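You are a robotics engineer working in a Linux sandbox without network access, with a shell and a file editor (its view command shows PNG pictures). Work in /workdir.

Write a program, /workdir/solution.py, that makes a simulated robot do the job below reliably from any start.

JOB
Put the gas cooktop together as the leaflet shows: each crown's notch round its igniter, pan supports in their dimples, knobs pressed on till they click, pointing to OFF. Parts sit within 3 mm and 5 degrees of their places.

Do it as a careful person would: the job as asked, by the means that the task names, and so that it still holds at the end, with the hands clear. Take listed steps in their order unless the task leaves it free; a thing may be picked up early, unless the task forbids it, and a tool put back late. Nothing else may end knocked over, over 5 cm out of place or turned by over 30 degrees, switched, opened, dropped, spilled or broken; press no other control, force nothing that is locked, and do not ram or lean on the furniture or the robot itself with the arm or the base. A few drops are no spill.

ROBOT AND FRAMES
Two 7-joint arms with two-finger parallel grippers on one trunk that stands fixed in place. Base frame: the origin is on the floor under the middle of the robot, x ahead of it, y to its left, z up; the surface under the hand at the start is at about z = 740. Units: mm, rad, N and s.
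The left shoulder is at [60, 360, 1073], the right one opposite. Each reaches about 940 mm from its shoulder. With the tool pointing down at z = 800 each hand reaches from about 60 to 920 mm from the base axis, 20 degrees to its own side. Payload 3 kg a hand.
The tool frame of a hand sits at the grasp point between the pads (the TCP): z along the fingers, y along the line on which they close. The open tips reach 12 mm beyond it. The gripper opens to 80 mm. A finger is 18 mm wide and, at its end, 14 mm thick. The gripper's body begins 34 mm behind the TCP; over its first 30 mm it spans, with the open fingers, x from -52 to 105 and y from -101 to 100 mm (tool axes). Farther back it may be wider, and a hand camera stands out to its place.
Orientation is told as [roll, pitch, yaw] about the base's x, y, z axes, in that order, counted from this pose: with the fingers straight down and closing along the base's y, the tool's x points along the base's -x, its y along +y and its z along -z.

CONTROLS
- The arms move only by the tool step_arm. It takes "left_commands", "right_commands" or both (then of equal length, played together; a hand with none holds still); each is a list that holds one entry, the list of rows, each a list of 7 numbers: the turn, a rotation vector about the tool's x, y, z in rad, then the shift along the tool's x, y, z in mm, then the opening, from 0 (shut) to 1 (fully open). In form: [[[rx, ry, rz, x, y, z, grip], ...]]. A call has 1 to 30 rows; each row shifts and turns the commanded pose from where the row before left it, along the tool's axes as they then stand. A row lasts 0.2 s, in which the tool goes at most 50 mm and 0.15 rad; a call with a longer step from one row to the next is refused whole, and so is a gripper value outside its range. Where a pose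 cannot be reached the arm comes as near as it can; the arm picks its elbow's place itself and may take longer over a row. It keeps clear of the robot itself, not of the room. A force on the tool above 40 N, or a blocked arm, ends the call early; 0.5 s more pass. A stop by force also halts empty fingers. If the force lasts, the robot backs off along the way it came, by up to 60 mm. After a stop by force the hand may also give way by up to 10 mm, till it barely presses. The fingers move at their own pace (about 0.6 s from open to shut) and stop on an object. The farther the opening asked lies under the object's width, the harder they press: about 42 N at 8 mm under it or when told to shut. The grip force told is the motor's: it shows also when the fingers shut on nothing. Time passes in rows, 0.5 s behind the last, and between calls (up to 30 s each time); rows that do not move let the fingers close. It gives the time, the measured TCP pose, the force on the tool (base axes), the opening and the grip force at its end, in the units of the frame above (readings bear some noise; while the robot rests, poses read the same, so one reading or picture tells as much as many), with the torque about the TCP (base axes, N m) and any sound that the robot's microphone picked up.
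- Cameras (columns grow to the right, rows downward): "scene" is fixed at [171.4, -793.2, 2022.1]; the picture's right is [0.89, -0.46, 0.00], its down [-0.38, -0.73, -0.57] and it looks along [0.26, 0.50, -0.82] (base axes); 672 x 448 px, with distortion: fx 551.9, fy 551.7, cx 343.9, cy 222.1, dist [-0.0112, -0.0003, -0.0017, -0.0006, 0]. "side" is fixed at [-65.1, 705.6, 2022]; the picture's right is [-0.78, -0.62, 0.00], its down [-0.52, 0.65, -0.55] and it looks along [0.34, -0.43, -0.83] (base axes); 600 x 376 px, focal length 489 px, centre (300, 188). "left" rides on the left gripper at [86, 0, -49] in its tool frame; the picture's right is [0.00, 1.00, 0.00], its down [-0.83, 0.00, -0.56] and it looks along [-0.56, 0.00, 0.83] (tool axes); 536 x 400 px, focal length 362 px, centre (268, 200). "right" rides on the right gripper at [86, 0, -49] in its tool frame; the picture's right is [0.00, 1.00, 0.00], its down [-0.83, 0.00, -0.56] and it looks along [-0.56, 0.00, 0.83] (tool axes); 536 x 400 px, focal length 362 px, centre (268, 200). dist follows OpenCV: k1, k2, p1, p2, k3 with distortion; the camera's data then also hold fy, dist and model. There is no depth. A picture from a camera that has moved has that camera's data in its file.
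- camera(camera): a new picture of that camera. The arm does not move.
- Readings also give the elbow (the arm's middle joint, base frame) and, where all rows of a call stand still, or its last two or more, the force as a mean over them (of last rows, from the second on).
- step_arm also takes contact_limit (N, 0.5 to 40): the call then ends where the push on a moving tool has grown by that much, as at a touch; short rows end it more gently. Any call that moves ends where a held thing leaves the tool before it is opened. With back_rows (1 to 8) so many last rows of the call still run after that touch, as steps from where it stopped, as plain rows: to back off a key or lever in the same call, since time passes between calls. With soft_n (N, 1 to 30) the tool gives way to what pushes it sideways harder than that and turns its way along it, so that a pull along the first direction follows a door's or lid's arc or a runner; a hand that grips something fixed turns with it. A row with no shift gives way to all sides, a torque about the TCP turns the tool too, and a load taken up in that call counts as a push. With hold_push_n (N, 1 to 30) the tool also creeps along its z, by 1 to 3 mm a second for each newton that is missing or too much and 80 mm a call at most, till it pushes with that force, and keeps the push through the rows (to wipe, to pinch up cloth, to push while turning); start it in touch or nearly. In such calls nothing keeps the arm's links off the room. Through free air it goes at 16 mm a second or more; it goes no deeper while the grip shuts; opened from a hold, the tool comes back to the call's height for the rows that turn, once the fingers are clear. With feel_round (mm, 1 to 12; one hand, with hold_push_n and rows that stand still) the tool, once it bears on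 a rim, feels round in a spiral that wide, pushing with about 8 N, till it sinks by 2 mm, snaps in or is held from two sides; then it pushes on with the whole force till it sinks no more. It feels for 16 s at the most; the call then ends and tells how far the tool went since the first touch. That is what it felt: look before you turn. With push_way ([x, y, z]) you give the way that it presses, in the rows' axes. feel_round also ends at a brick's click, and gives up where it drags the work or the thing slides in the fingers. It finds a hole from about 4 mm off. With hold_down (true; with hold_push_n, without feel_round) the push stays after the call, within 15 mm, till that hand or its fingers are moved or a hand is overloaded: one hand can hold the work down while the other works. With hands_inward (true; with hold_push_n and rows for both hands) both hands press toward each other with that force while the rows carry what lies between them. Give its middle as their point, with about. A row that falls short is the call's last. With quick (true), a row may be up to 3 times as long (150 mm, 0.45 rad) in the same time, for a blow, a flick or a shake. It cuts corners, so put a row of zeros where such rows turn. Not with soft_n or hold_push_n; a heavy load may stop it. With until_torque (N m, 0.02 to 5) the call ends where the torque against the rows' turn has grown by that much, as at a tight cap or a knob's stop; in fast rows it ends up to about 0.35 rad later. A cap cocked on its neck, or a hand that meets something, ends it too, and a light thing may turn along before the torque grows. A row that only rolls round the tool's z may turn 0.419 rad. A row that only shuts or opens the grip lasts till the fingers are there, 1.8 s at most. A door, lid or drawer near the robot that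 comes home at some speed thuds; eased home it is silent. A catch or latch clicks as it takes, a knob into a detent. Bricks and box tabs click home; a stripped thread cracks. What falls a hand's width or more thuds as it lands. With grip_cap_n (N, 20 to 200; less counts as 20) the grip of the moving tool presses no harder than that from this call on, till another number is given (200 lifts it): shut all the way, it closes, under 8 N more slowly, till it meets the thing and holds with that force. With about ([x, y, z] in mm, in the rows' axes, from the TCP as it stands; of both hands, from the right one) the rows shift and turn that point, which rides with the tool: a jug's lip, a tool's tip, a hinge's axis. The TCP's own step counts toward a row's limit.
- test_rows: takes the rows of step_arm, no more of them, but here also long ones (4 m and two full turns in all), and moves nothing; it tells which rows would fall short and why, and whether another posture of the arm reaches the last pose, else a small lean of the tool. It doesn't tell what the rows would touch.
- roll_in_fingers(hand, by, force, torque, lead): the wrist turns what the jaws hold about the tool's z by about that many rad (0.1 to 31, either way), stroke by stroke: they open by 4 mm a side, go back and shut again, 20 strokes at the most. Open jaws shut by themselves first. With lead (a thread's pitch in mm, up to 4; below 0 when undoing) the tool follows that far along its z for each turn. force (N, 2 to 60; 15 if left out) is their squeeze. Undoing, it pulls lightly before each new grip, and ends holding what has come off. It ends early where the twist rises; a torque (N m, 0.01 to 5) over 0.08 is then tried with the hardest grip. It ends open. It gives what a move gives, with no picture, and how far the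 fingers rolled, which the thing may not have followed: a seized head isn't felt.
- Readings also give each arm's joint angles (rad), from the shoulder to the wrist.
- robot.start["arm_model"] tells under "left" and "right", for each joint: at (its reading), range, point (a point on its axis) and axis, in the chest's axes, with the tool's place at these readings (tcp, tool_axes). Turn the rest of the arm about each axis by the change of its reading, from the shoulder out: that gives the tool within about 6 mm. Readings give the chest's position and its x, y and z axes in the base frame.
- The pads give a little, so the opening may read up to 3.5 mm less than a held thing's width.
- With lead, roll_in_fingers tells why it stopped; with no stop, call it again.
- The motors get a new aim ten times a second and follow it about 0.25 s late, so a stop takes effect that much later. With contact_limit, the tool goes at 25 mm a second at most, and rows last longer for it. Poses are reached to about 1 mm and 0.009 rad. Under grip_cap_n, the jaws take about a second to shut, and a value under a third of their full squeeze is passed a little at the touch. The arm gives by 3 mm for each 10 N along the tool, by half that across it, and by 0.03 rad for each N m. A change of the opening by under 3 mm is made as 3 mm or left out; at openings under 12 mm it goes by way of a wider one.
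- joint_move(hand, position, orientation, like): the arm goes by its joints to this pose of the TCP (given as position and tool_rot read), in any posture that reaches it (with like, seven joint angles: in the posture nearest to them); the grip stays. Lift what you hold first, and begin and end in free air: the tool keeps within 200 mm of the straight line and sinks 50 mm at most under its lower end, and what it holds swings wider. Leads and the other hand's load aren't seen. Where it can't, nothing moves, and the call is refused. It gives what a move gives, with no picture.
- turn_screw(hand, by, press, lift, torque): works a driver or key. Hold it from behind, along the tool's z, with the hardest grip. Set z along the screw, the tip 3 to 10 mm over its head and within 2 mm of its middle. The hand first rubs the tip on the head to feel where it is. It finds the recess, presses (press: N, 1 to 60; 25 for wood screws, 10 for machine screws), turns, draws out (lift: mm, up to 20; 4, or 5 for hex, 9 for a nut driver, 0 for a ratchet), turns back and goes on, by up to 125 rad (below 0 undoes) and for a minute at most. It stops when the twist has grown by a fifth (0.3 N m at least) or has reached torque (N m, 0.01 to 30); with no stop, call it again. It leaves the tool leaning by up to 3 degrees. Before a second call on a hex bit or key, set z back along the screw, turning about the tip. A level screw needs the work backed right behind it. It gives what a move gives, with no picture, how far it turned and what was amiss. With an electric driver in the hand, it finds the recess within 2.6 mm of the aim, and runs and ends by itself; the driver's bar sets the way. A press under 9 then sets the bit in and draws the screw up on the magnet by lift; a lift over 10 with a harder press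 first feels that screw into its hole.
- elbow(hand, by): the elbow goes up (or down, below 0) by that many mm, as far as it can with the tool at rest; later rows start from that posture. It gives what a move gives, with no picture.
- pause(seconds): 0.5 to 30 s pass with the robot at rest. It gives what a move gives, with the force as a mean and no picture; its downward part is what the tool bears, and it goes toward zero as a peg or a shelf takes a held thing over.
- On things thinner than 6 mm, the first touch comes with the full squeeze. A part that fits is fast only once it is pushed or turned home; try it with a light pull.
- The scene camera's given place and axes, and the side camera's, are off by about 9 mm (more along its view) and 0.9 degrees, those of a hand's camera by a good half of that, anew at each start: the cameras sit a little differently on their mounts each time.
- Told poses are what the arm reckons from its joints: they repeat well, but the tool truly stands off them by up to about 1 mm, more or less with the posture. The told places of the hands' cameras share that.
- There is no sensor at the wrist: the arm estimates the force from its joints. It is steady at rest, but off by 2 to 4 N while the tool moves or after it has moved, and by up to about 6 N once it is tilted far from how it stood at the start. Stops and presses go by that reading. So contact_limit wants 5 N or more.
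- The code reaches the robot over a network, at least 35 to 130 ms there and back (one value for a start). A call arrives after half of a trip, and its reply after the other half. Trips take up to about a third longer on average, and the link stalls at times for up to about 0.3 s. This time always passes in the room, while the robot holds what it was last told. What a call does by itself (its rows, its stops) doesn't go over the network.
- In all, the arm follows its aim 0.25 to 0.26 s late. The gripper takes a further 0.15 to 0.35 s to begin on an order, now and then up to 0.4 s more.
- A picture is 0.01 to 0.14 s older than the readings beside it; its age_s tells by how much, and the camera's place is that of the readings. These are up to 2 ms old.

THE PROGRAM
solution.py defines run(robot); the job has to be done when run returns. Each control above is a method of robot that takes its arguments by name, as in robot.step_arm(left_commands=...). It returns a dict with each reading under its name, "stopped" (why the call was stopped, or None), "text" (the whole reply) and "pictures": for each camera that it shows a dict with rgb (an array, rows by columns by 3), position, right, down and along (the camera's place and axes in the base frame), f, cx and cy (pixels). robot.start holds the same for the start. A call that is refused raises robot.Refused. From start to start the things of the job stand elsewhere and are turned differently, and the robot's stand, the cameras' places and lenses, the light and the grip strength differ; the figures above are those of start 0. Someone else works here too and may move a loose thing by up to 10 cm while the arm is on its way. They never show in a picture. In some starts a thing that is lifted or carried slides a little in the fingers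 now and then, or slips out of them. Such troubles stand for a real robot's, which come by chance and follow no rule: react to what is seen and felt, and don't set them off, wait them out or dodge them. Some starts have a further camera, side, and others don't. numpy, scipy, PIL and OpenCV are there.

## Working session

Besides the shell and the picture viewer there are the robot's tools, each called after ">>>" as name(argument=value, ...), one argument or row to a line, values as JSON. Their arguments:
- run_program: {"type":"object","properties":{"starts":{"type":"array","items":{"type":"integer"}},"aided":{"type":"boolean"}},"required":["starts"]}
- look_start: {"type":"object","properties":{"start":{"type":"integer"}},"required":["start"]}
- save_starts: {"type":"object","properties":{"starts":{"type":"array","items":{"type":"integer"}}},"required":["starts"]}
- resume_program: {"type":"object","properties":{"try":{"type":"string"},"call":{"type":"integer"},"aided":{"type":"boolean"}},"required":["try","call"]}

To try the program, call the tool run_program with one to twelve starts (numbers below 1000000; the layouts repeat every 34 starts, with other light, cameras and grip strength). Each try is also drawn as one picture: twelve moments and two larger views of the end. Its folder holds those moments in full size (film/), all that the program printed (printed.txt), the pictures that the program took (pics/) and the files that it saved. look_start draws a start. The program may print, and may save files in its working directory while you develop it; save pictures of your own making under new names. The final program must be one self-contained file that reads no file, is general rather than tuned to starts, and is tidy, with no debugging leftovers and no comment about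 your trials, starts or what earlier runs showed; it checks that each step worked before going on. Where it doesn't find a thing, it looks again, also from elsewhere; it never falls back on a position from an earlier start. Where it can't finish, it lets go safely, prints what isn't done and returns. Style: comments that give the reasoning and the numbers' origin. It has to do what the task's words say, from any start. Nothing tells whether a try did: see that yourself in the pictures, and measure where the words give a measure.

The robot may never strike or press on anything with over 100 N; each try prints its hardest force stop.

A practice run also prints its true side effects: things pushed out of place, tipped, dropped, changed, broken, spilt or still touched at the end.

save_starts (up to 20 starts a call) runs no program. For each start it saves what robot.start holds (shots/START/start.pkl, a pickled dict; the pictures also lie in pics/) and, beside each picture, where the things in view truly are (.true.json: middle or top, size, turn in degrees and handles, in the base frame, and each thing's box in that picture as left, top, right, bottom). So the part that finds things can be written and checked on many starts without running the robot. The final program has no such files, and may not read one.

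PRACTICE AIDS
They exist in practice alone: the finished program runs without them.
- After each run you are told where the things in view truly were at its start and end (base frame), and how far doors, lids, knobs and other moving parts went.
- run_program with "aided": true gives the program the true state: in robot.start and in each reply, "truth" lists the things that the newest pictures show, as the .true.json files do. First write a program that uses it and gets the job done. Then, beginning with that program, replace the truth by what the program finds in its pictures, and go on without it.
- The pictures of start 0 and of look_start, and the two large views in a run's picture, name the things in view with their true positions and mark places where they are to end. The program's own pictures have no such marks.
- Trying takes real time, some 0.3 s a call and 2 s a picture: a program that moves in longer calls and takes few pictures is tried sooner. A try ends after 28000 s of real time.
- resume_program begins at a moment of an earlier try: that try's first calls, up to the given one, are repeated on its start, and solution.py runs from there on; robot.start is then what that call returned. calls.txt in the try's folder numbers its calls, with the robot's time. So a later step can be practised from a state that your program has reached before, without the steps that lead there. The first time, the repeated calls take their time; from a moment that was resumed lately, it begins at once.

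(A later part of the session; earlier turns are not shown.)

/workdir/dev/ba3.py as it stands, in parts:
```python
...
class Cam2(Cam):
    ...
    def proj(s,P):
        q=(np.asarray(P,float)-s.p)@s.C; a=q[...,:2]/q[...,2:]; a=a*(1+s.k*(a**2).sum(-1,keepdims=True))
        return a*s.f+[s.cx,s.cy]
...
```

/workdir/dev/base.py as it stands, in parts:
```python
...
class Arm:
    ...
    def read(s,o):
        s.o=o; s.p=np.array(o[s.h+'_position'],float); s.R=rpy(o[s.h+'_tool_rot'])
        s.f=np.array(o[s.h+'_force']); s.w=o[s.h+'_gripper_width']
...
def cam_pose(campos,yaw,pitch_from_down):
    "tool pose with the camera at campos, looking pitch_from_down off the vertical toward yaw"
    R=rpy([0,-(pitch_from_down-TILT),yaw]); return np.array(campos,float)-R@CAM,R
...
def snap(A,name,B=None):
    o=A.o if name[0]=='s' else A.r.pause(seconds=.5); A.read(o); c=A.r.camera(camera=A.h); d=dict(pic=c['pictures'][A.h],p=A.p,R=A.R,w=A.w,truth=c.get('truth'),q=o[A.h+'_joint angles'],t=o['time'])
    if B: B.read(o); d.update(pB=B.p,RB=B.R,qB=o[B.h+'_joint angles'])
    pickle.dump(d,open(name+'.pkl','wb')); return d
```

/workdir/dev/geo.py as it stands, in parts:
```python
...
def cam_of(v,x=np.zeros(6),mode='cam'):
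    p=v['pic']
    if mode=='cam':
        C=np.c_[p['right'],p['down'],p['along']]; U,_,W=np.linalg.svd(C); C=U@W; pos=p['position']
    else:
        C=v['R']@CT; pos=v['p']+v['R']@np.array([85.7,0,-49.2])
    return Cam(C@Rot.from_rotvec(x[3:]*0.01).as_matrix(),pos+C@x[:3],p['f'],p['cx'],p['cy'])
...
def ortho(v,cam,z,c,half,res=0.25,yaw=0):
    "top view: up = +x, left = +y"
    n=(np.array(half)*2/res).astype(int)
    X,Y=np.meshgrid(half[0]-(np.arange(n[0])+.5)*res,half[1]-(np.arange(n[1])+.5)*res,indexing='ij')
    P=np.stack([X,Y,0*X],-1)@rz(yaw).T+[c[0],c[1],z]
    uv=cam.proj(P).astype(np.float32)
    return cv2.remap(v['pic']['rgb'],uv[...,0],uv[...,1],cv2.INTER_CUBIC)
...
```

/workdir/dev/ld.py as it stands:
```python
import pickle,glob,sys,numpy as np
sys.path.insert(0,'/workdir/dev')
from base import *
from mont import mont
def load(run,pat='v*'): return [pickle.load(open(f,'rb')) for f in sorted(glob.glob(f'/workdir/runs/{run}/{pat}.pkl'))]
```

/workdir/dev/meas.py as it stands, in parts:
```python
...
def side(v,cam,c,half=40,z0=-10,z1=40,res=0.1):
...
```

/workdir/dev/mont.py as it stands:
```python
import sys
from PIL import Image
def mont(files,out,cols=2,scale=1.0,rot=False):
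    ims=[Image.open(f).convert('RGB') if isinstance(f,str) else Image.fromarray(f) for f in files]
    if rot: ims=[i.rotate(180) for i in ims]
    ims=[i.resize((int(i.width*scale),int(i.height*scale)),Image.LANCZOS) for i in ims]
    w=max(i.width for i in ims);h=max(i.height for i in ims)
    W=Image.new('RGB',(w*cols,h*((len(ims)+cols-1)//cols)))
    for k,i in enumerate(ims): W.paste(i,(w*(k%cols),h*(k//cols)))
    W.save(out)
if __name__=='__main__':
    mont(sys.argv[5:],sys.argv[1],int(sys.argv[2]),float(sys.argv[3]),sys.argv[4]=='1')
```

View /workdir/v/a.png

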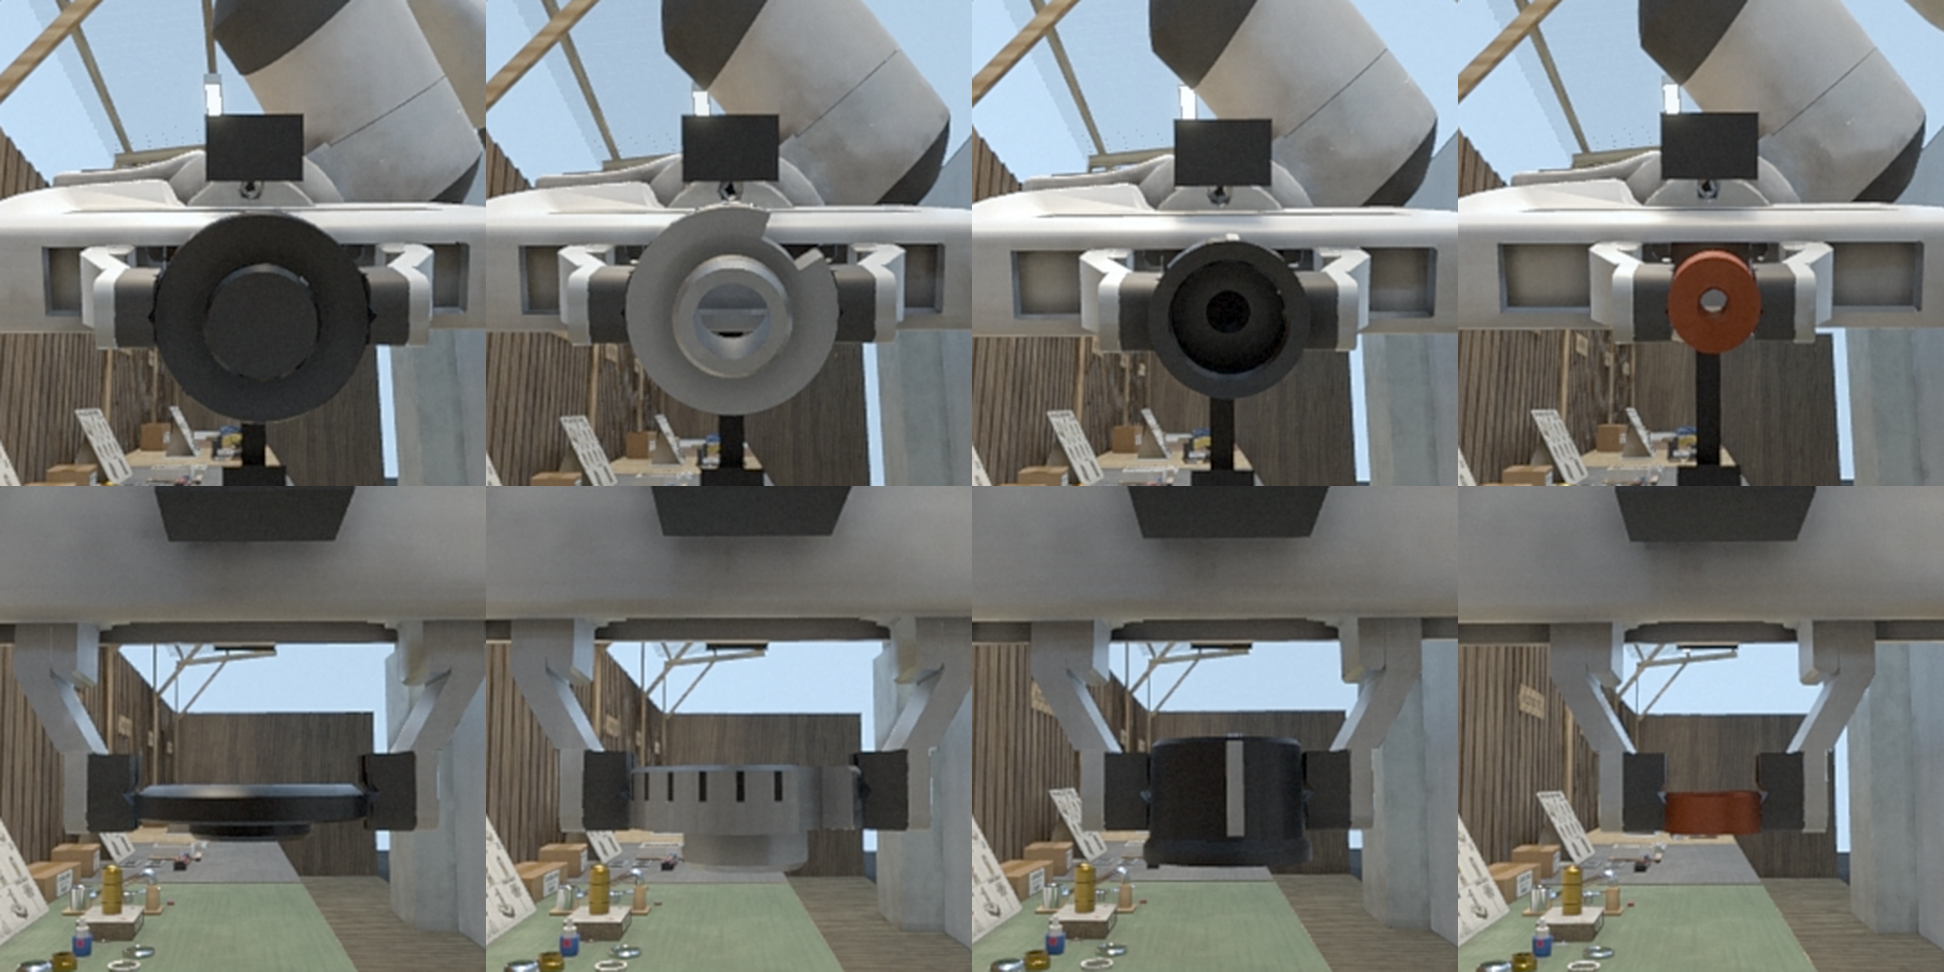

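View /workdir/v/b.png

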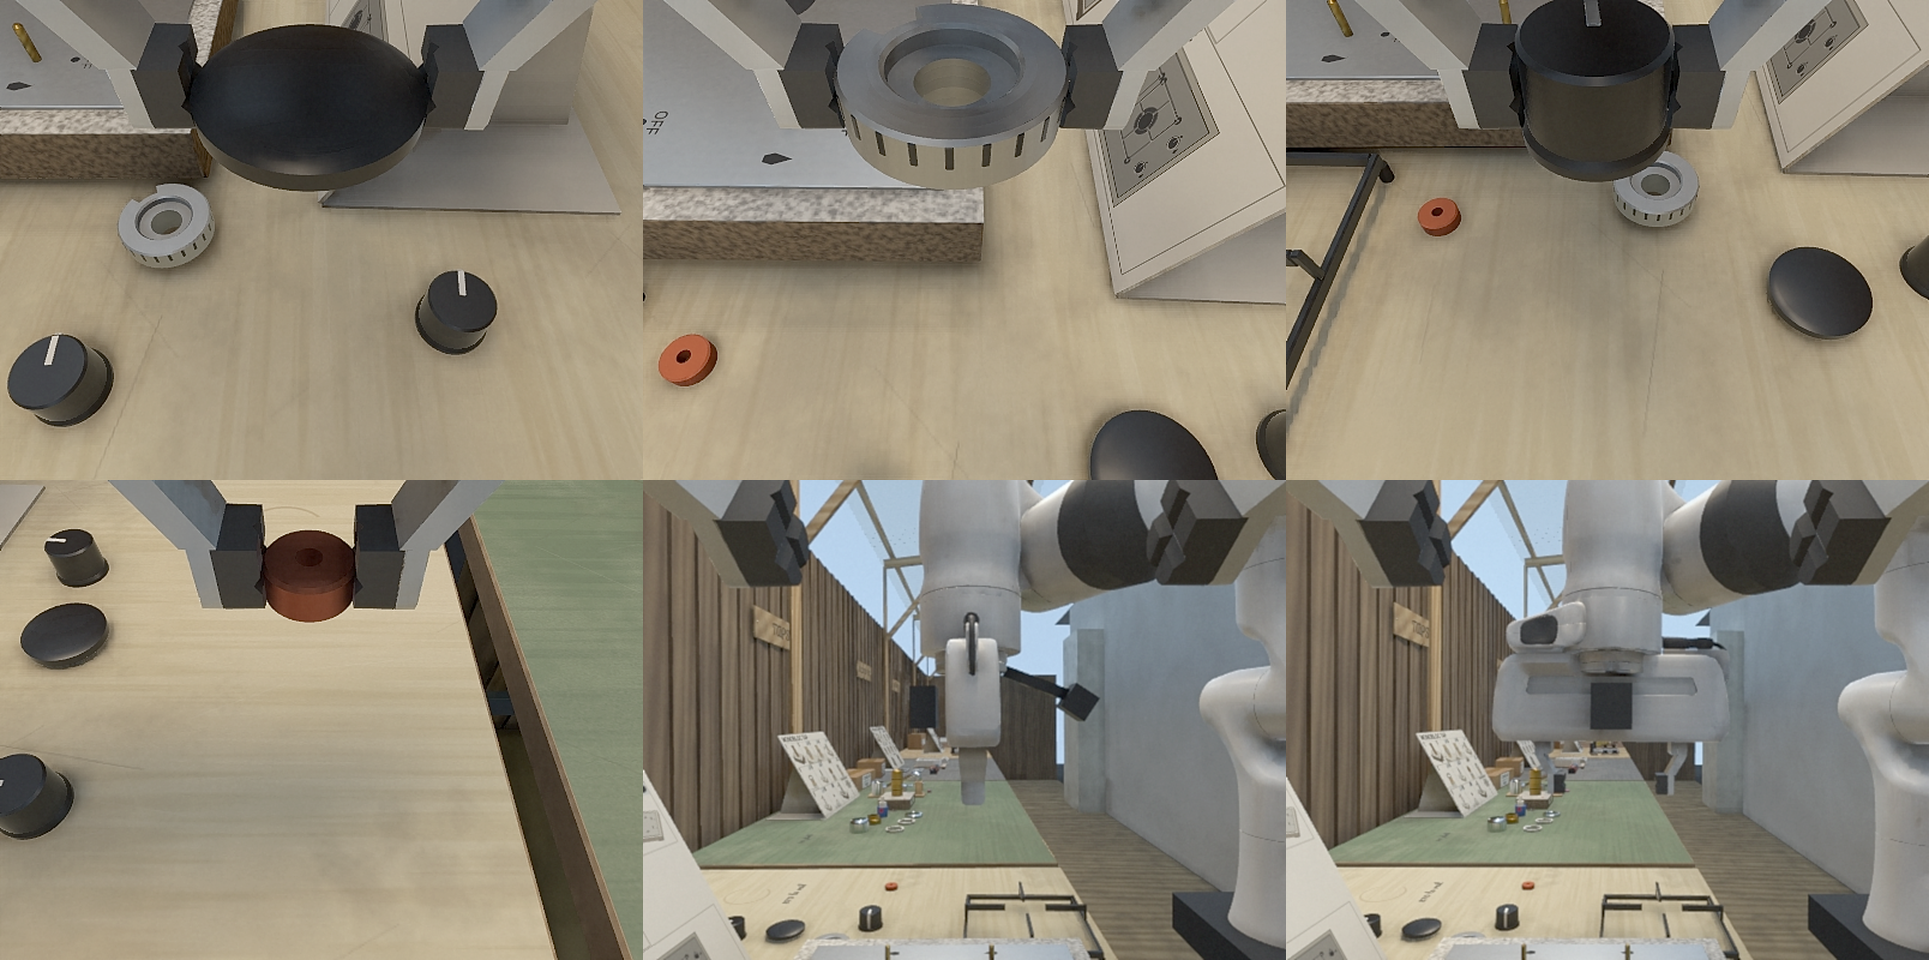

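```bash
cd /workdir; python3 - <<'E'
import sys; sys.path.insert(0,'dev')
from meas import *
x=np.load('dev/ba2_cam.npy'); nm=17; XR=x[nm:nm+6]; XL=x[nm+6:]
B=load('007_start1','b_*')
ims=[]
for v in B[1::2]:
    ims.append(side(v,cam_of(v,XL),v['pB'],40,-25,15,0.1))
top=np.vstack([np.hstack(ims[:2]),np.hstack(ims[2:])])
cv2.imwrite('v/a.png',top[...,::-1])
H=load('007_start1','h*'); ims=[]
for v in H:
    cam=cam_of(v,XL); c=v['pB']; res=.5
    Z,U=np.meshgrid(np.arange(260,-30,-res),np.arange(-150,150,res),indexing='ij')
    P=c+U[...,None]*np.array([-1,0,0])+Z[...,None]*np.array([0,0,1.]); uv=cam.proj(P).astype(np.float32); im=cv2.remap(v['pic']['rgb'],uv[...,0],uv[...,1],cv2.INTER_CUBIC)
    for u in range(-140,150,20):
        for z in range(-20,260,20): cv2.circle(im,(int((u+150)/res),int((260-z)/res)),2,(255,0,0) if u and z else (0,255,255),-1)
    ims.append(im)
Cc=load('007_start1','c*'); v=Cc[0]
o=ortho(v,cam_of(v,XR),784,[442,-349],[116,116],0.4,np.radians(-2))
g=lambda a:(255*(a/255.)**.6).astype(np.uint8)
mont(ims+[g(o),g(Cc[2]['pic']['rgb'][::-1,::-1]),g(Cc[3]['pic']['rgb'][::-1,::-1])],'v/b.png',3)
E
```

```text
(no output)
```

View /workdir/v/a.png

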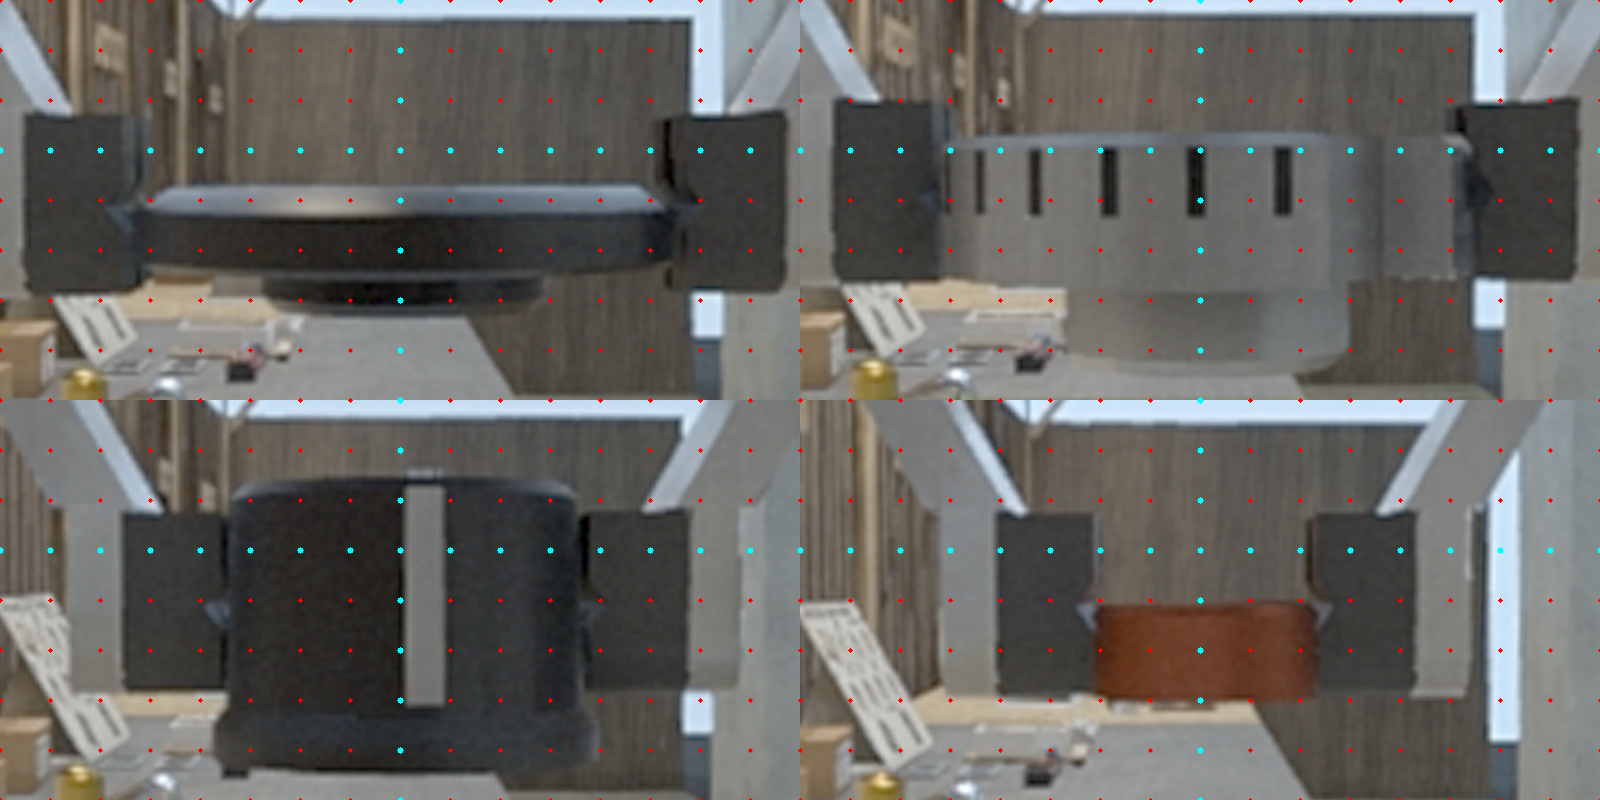

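View /workdir/v/b.png

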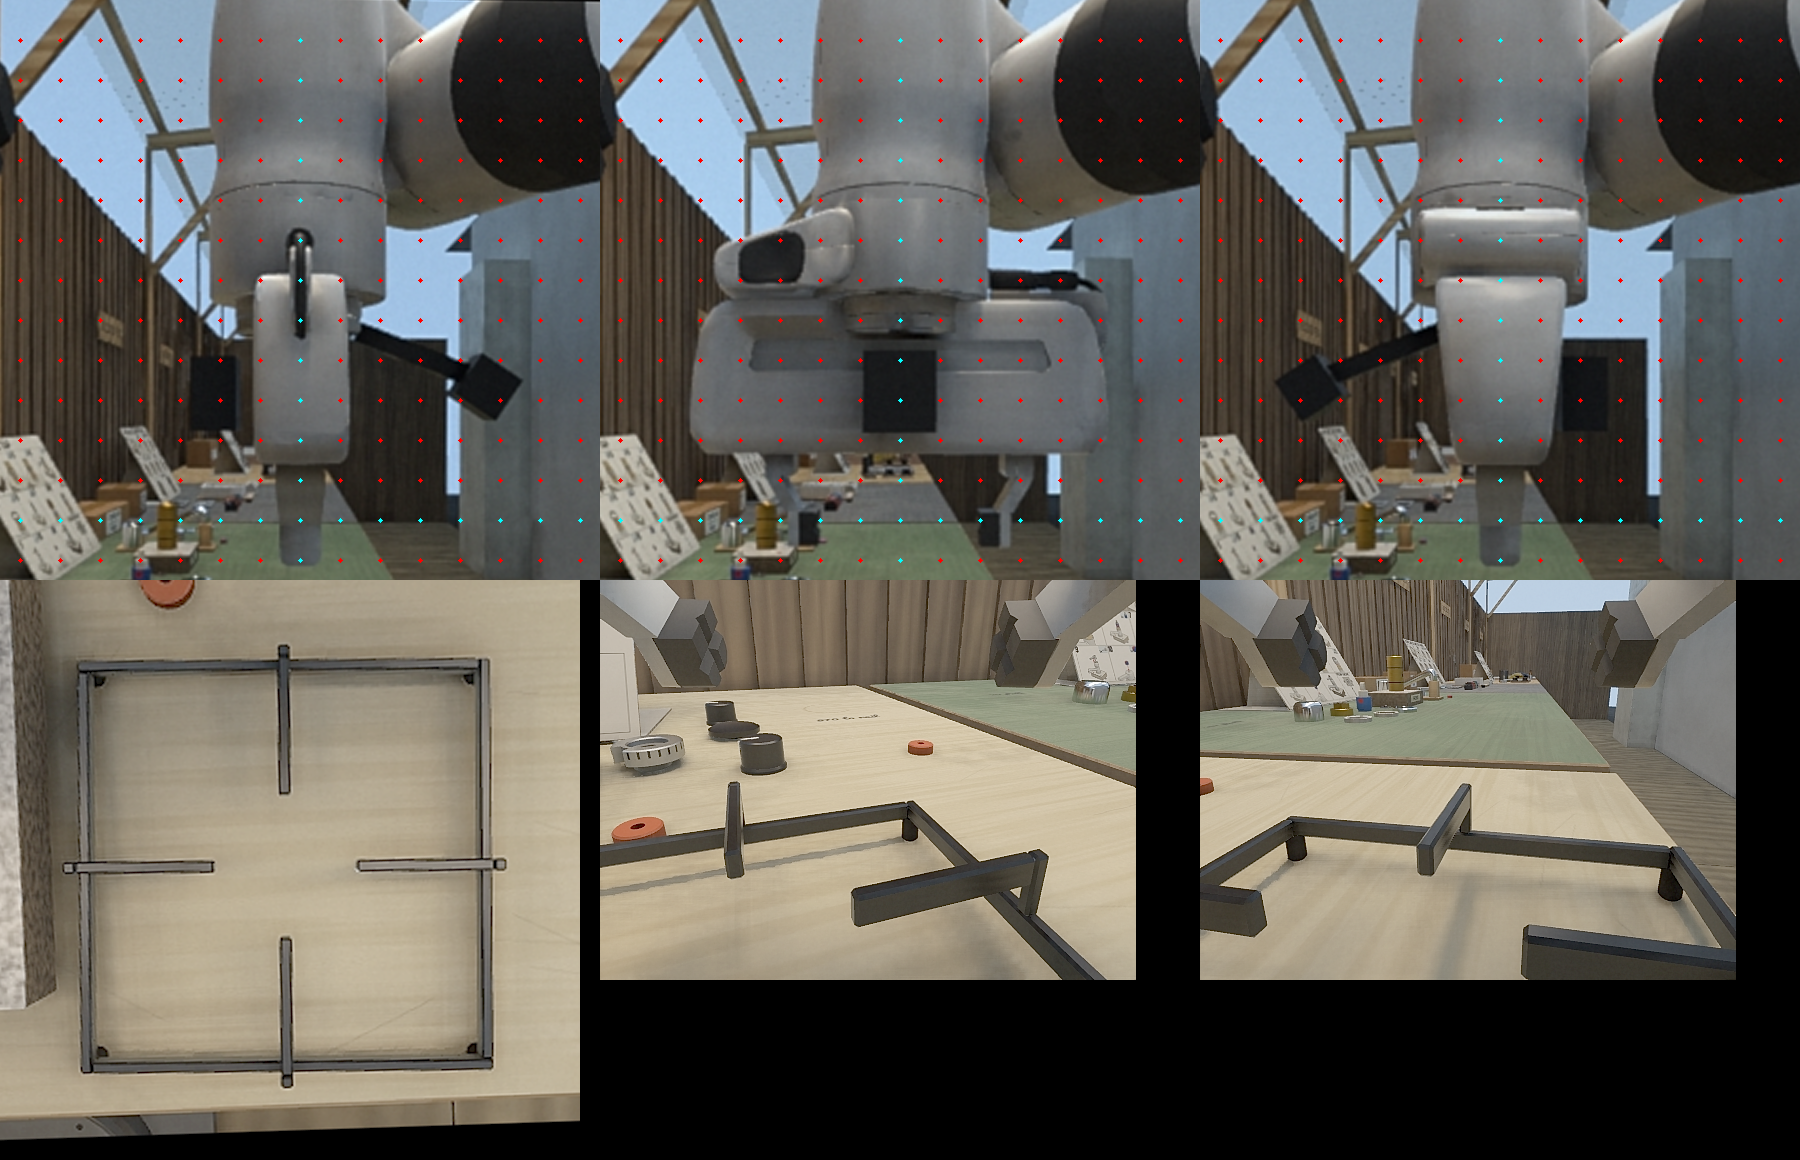

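```bash
cd /workdir
cat dev/base.py > solution.py; cat >> solution.py <<'E'
def both(robot,L,Rr,pl,pr):
    n=max(len(L.rows(*pl)),len(Rr.rows(*pr)))
    def rows(A,p,R):
        rv=Rot.from_matrix(A.R.T@R).as_rotvec(); d=np.array(p,float)-A.p; Rc=A.R; out=[]
        for i in range(n):
            out.append([float(v) for v in [*(rv/n),*(Rc.T@d/n),A.grip]]); Rc=Rc@Rot.from_rotvec(rv/n).as_matrix()
        return out+[[0,0,0,0,0,0,A.grip]]*2
    o=robot.step_arm(left_commands=[rows(L,*pl)],right_commands=[rows(Rr,*pr)]); L.read(o); Rr.read(o)
    print(np.round(L.p-pl[0]),np.round(Rr.p-pr[0]),o['stopped'])
def run(robot):
    L=Arm(robot,'left'); Rr=Arm(robot,'right')
    both(robot,L,Rr,([L.p[0],L.p[1],1160],L.R),([Rr.p[0],Rr.p[1],1160],Rr.R))
    k=0
    for x,z,t,yr,yl in [(400,1270,5,-470,210),(640,1300,18,-470,210),(640,1300,18,-130,560),(400,1270,5,-130,560)]:
        both(robot,L,Rr,cam_pose([x,yl,z],0,np.radians(t)),cam_pose([x,yr,z],0,np.radians(t)))
        snap(Rr,'s%dR'%k); snap(L,'s%dL'%k); k+=1
E
```

```text
(no output)
```

>>> run_program(
  starts=[34,35,36],
  aided=true,
)

```text
start 34: the program ran to its end; ended at 11 s after 13 calls; force stops 0; side effects: none; picture: runs/008_start34/film.png
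truly, at the start (base frame, mm): large burner crown middle [682.0, 377.0, 751.0], turned -13.0 degrees; large burner cap middle [721.0, 531.0, 746.0], turned -128.0 degrees; pan support middle [441.0, 423.0, 762.0], turned 33.0 degrees; spindle seal middle [779.0, -446.0, 744.0], turned -48.0 degrees; small burner crown middle [629.0, -277.0, 751.0], turned -55.0 degrees; small burner cap middle [772.0, -344.0, 746.0], turned 82.0 degrees; pan support middle [393.0, -358.0, 762.0], turned 177.0 degrees; spindle seal middle [472.0, -496.0, 744.0], turned -109.0 degrees; cooktop knob middle [938.0, -387.0, 753.0], turned 33.0 degrees; cooktop knob middle [611.0, -393.0, 753.0], turned -161.0 degrees
truly, at the end (base frame, mm): large burner crown middle [682.0, 377.0, 751.0], turned -13.0 degrees; large burner cap middle [721.0, 531.0, 746.0], turned -128.0 degrees; pan support middle [441.0, 423.0, 762.0], turned 33.0 degrees; spindle seal middle [779.0, -446.0, 744.0], turned -48.0 degrees; small burner crown middle [629.0, -277.0, 751.0], turned -55.0 degrees; small burner cap middle [772.0, -344.0, 746.0], turned 82.0 degrees; pan support middle [393.0, -358.0, 762.0], turned 177.0 degrees; spindle seal middle [472.0, -496.0, 744.0], turned -109.0 degrees; cooktop knob middle [938.0, -387.0, 753.0], turned 33.0 degrees; cooktop knob middle [611.0, -393.0, 753.0], turned -161.0 degrees
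[ 0. -0.  0.] [-1. -0.  0.] None
[ 0. -0.  0.] [ 0.  0. -1.] None
[-30.  -0.  -5.] [-21.   1.  -4.] None
[ -15. -175.   -3.] [ -13. -180.   -3.] None
[-0. -0. -2.] [ 0. -1. -0.] None

start 35: the program ran to its end; ended at 12 s after 13 calls; force stops 0; side effects: none; picture: runs/008_start35/film.png
truly, at the start (base frame, mm): large burner crown middle [647.0, 366.0, 751.0], turned 107.0 degrees; large burner cap middle [712.0, 493.0, 746.0], turned 80.0 degrees; pan support middle [490.0, 450.0, 762.0], turned -88.0 degrees; spindle seal middle [667.0, -519.0, 744.0], turned 164.0 degrees; small burner crown middle [707.0, -287.0, 751.0], turned -140.0 degrees; small burner cap middle [792.0, -351.0, 746.0], turned 173.0 degrees; pan support middle [442.0, -349.0, 762.0], turned 178.0 degrees; spindle seal middle [573.0, -300.0, 744.0], turned 50.0 degrees; cooktop knob middle [865.0, -341.0, 753.0], turned -7.0 degrees; cooktop knob middle [673.0, -375.0, 753.0], turned 4.0 degrees
truly, at the end (base frame, mm): large burner crown middle [647.0, 366.0, 751.0], turned 107.0 degrees; large burner cap middle [712.0, 493.0, 746.0], turned 80.0 degrees; pan support middle [490.0, 450.0, 762.0], turned -88.0 degrees; spindle seal middle [667.0, -519.0, 744.0], turned 164.0 degrees; small burner crown middle [707.0, -287.0, 751.0], turned -140.0 degrees; small burner cap middle [792.0, -351.0, 746.0], turned 173.0 degrees; pan support middle [442.0, -349.0, 762.0], turned 178.0 degrees; spindle seal middle [573.0, -300.0, 744.0], turned 50.0 degrees; cooktop knob middle [865.0, -341.0, 753.0], turned -7.0 degrees; cooktop knob middle [673.0, -375.0, 753.0], turned 4.0 degrees
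[-0. -0.  0.] [-1. -0. -0.] None
[ 0. -0.  0.] [0. 0. 1.] None
[-29.   1.  -6.] [-21.  -0.  -5.] None
[ -15. -175.   -3.] [ -12. -181.   -3.] None
[-0. -1. -1.] [-0.  0.  1.] None

start 36: the program ran to its end; ended at 13 s after 13 calls; force stops 0; side effects: none; picture: runs/008_start36/film.png
truly, at the start (base frame, mm): large burner crown middle [496.0, 793.0, 751.0], turned 113.0 degrees; large burner cap middle [511.0, 641.0, 746.0], turned 73.0 degrees; pan support middle [313.0, 809.0, 762.0], turned -171.0 degrees; spindle seal middle [834.0, 124.0, 744.0], turned 76.0 degrees; small burner crown middle [607.0, 46.0, 751.0], turned 96.0 degrees; small burner cap middle [468.0, -17.0, 746.0], turned -121.0 degrees; pan support middle [309.0, -57.0, 762.0], turned -171.0 degrees; spindle seal middle [471.0, -236.0, 744.0], turned -160.0 degrees; cooktop knob middle [699.0, -189.0, 753.0], turned -86.0 degrees; cooktop knob middle [761.0, 48.0, 753.0], turned 79.0 degrees; leaflet middle [693.0, 321.0, 873.0], turned -93.0 degrees
truly, at the end (base frame, mm): large burner crown middle [496.0, 793.0, 751.0], turned 113.0 degrees; large burner cap middle [511.0, 641.0, 746.0], turned 73.0 degrees; pan support middle [313.0, 809.0, 762.0], turned -171.0 degrees; spindle seal middle [834.0, 124.0, 744.0], turned 76.0 degrees; small burner crown middle [607.0, 46.0, 751.0], turned 96.0 degrees; small burner cap middle [468.0, -17.0, 746.0], turned -121.0 degrees; pan support middle [309.0, -57.0, 762.0], turned -171.0 degrees; spindle seal middle [471.0, -236.0, 744.0], turned -160.0 degrees; cooktop knob middle [699.0, -189.0, 753.0], turned -86.0 degrees; cooktop knob middle [761.0, 48.0, 753.0], turned 79.0 degrees
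[-1.  0.  0.] [-0.  0.  0.] None
[ 1. -0. -1.] [-0. -1.  0.] None
[-29.   0.  -5.] [-22.  -1.  -5.] None
[ -15. -175.   -1.] [ -13. -191.   -3.] None
[-0.  0.  0.] [ 1.  1. -0.] None
```

```bash
cd /workdir; sed -i 's/(640,1300,18,/(590,1270,20,/g; s/    print(np.round(L.p-pl\[0\]).*/    if max(np.abs(L.p-pl[0]).max(),np.abs(Rr.p-pr[0]).max())>3: print("short")/' solution.py; rm -rf runs/008_*; tail -12 solution.py | head -5
```

```text
        for i in range(n):
            out.append([float(v) for v in [*(rv/n),*(Rc.T@d/n),A.grip]]); Rc=Rc@Rot.from_rotvec(rv/n).as_matrix()
        return out+[[0,0,0,0,0,0,A.grip]]*2
    o=robot.step_arm(left_commands=[rows(L,*pl)],right_commands=[rows(Rr,*pr)]); L.read(o); Rr.read(o)
    if max(np.abs(L.p-pl[0]).max(),np.abs(Rr.p-pr[0]).max())>3: print("short")
```

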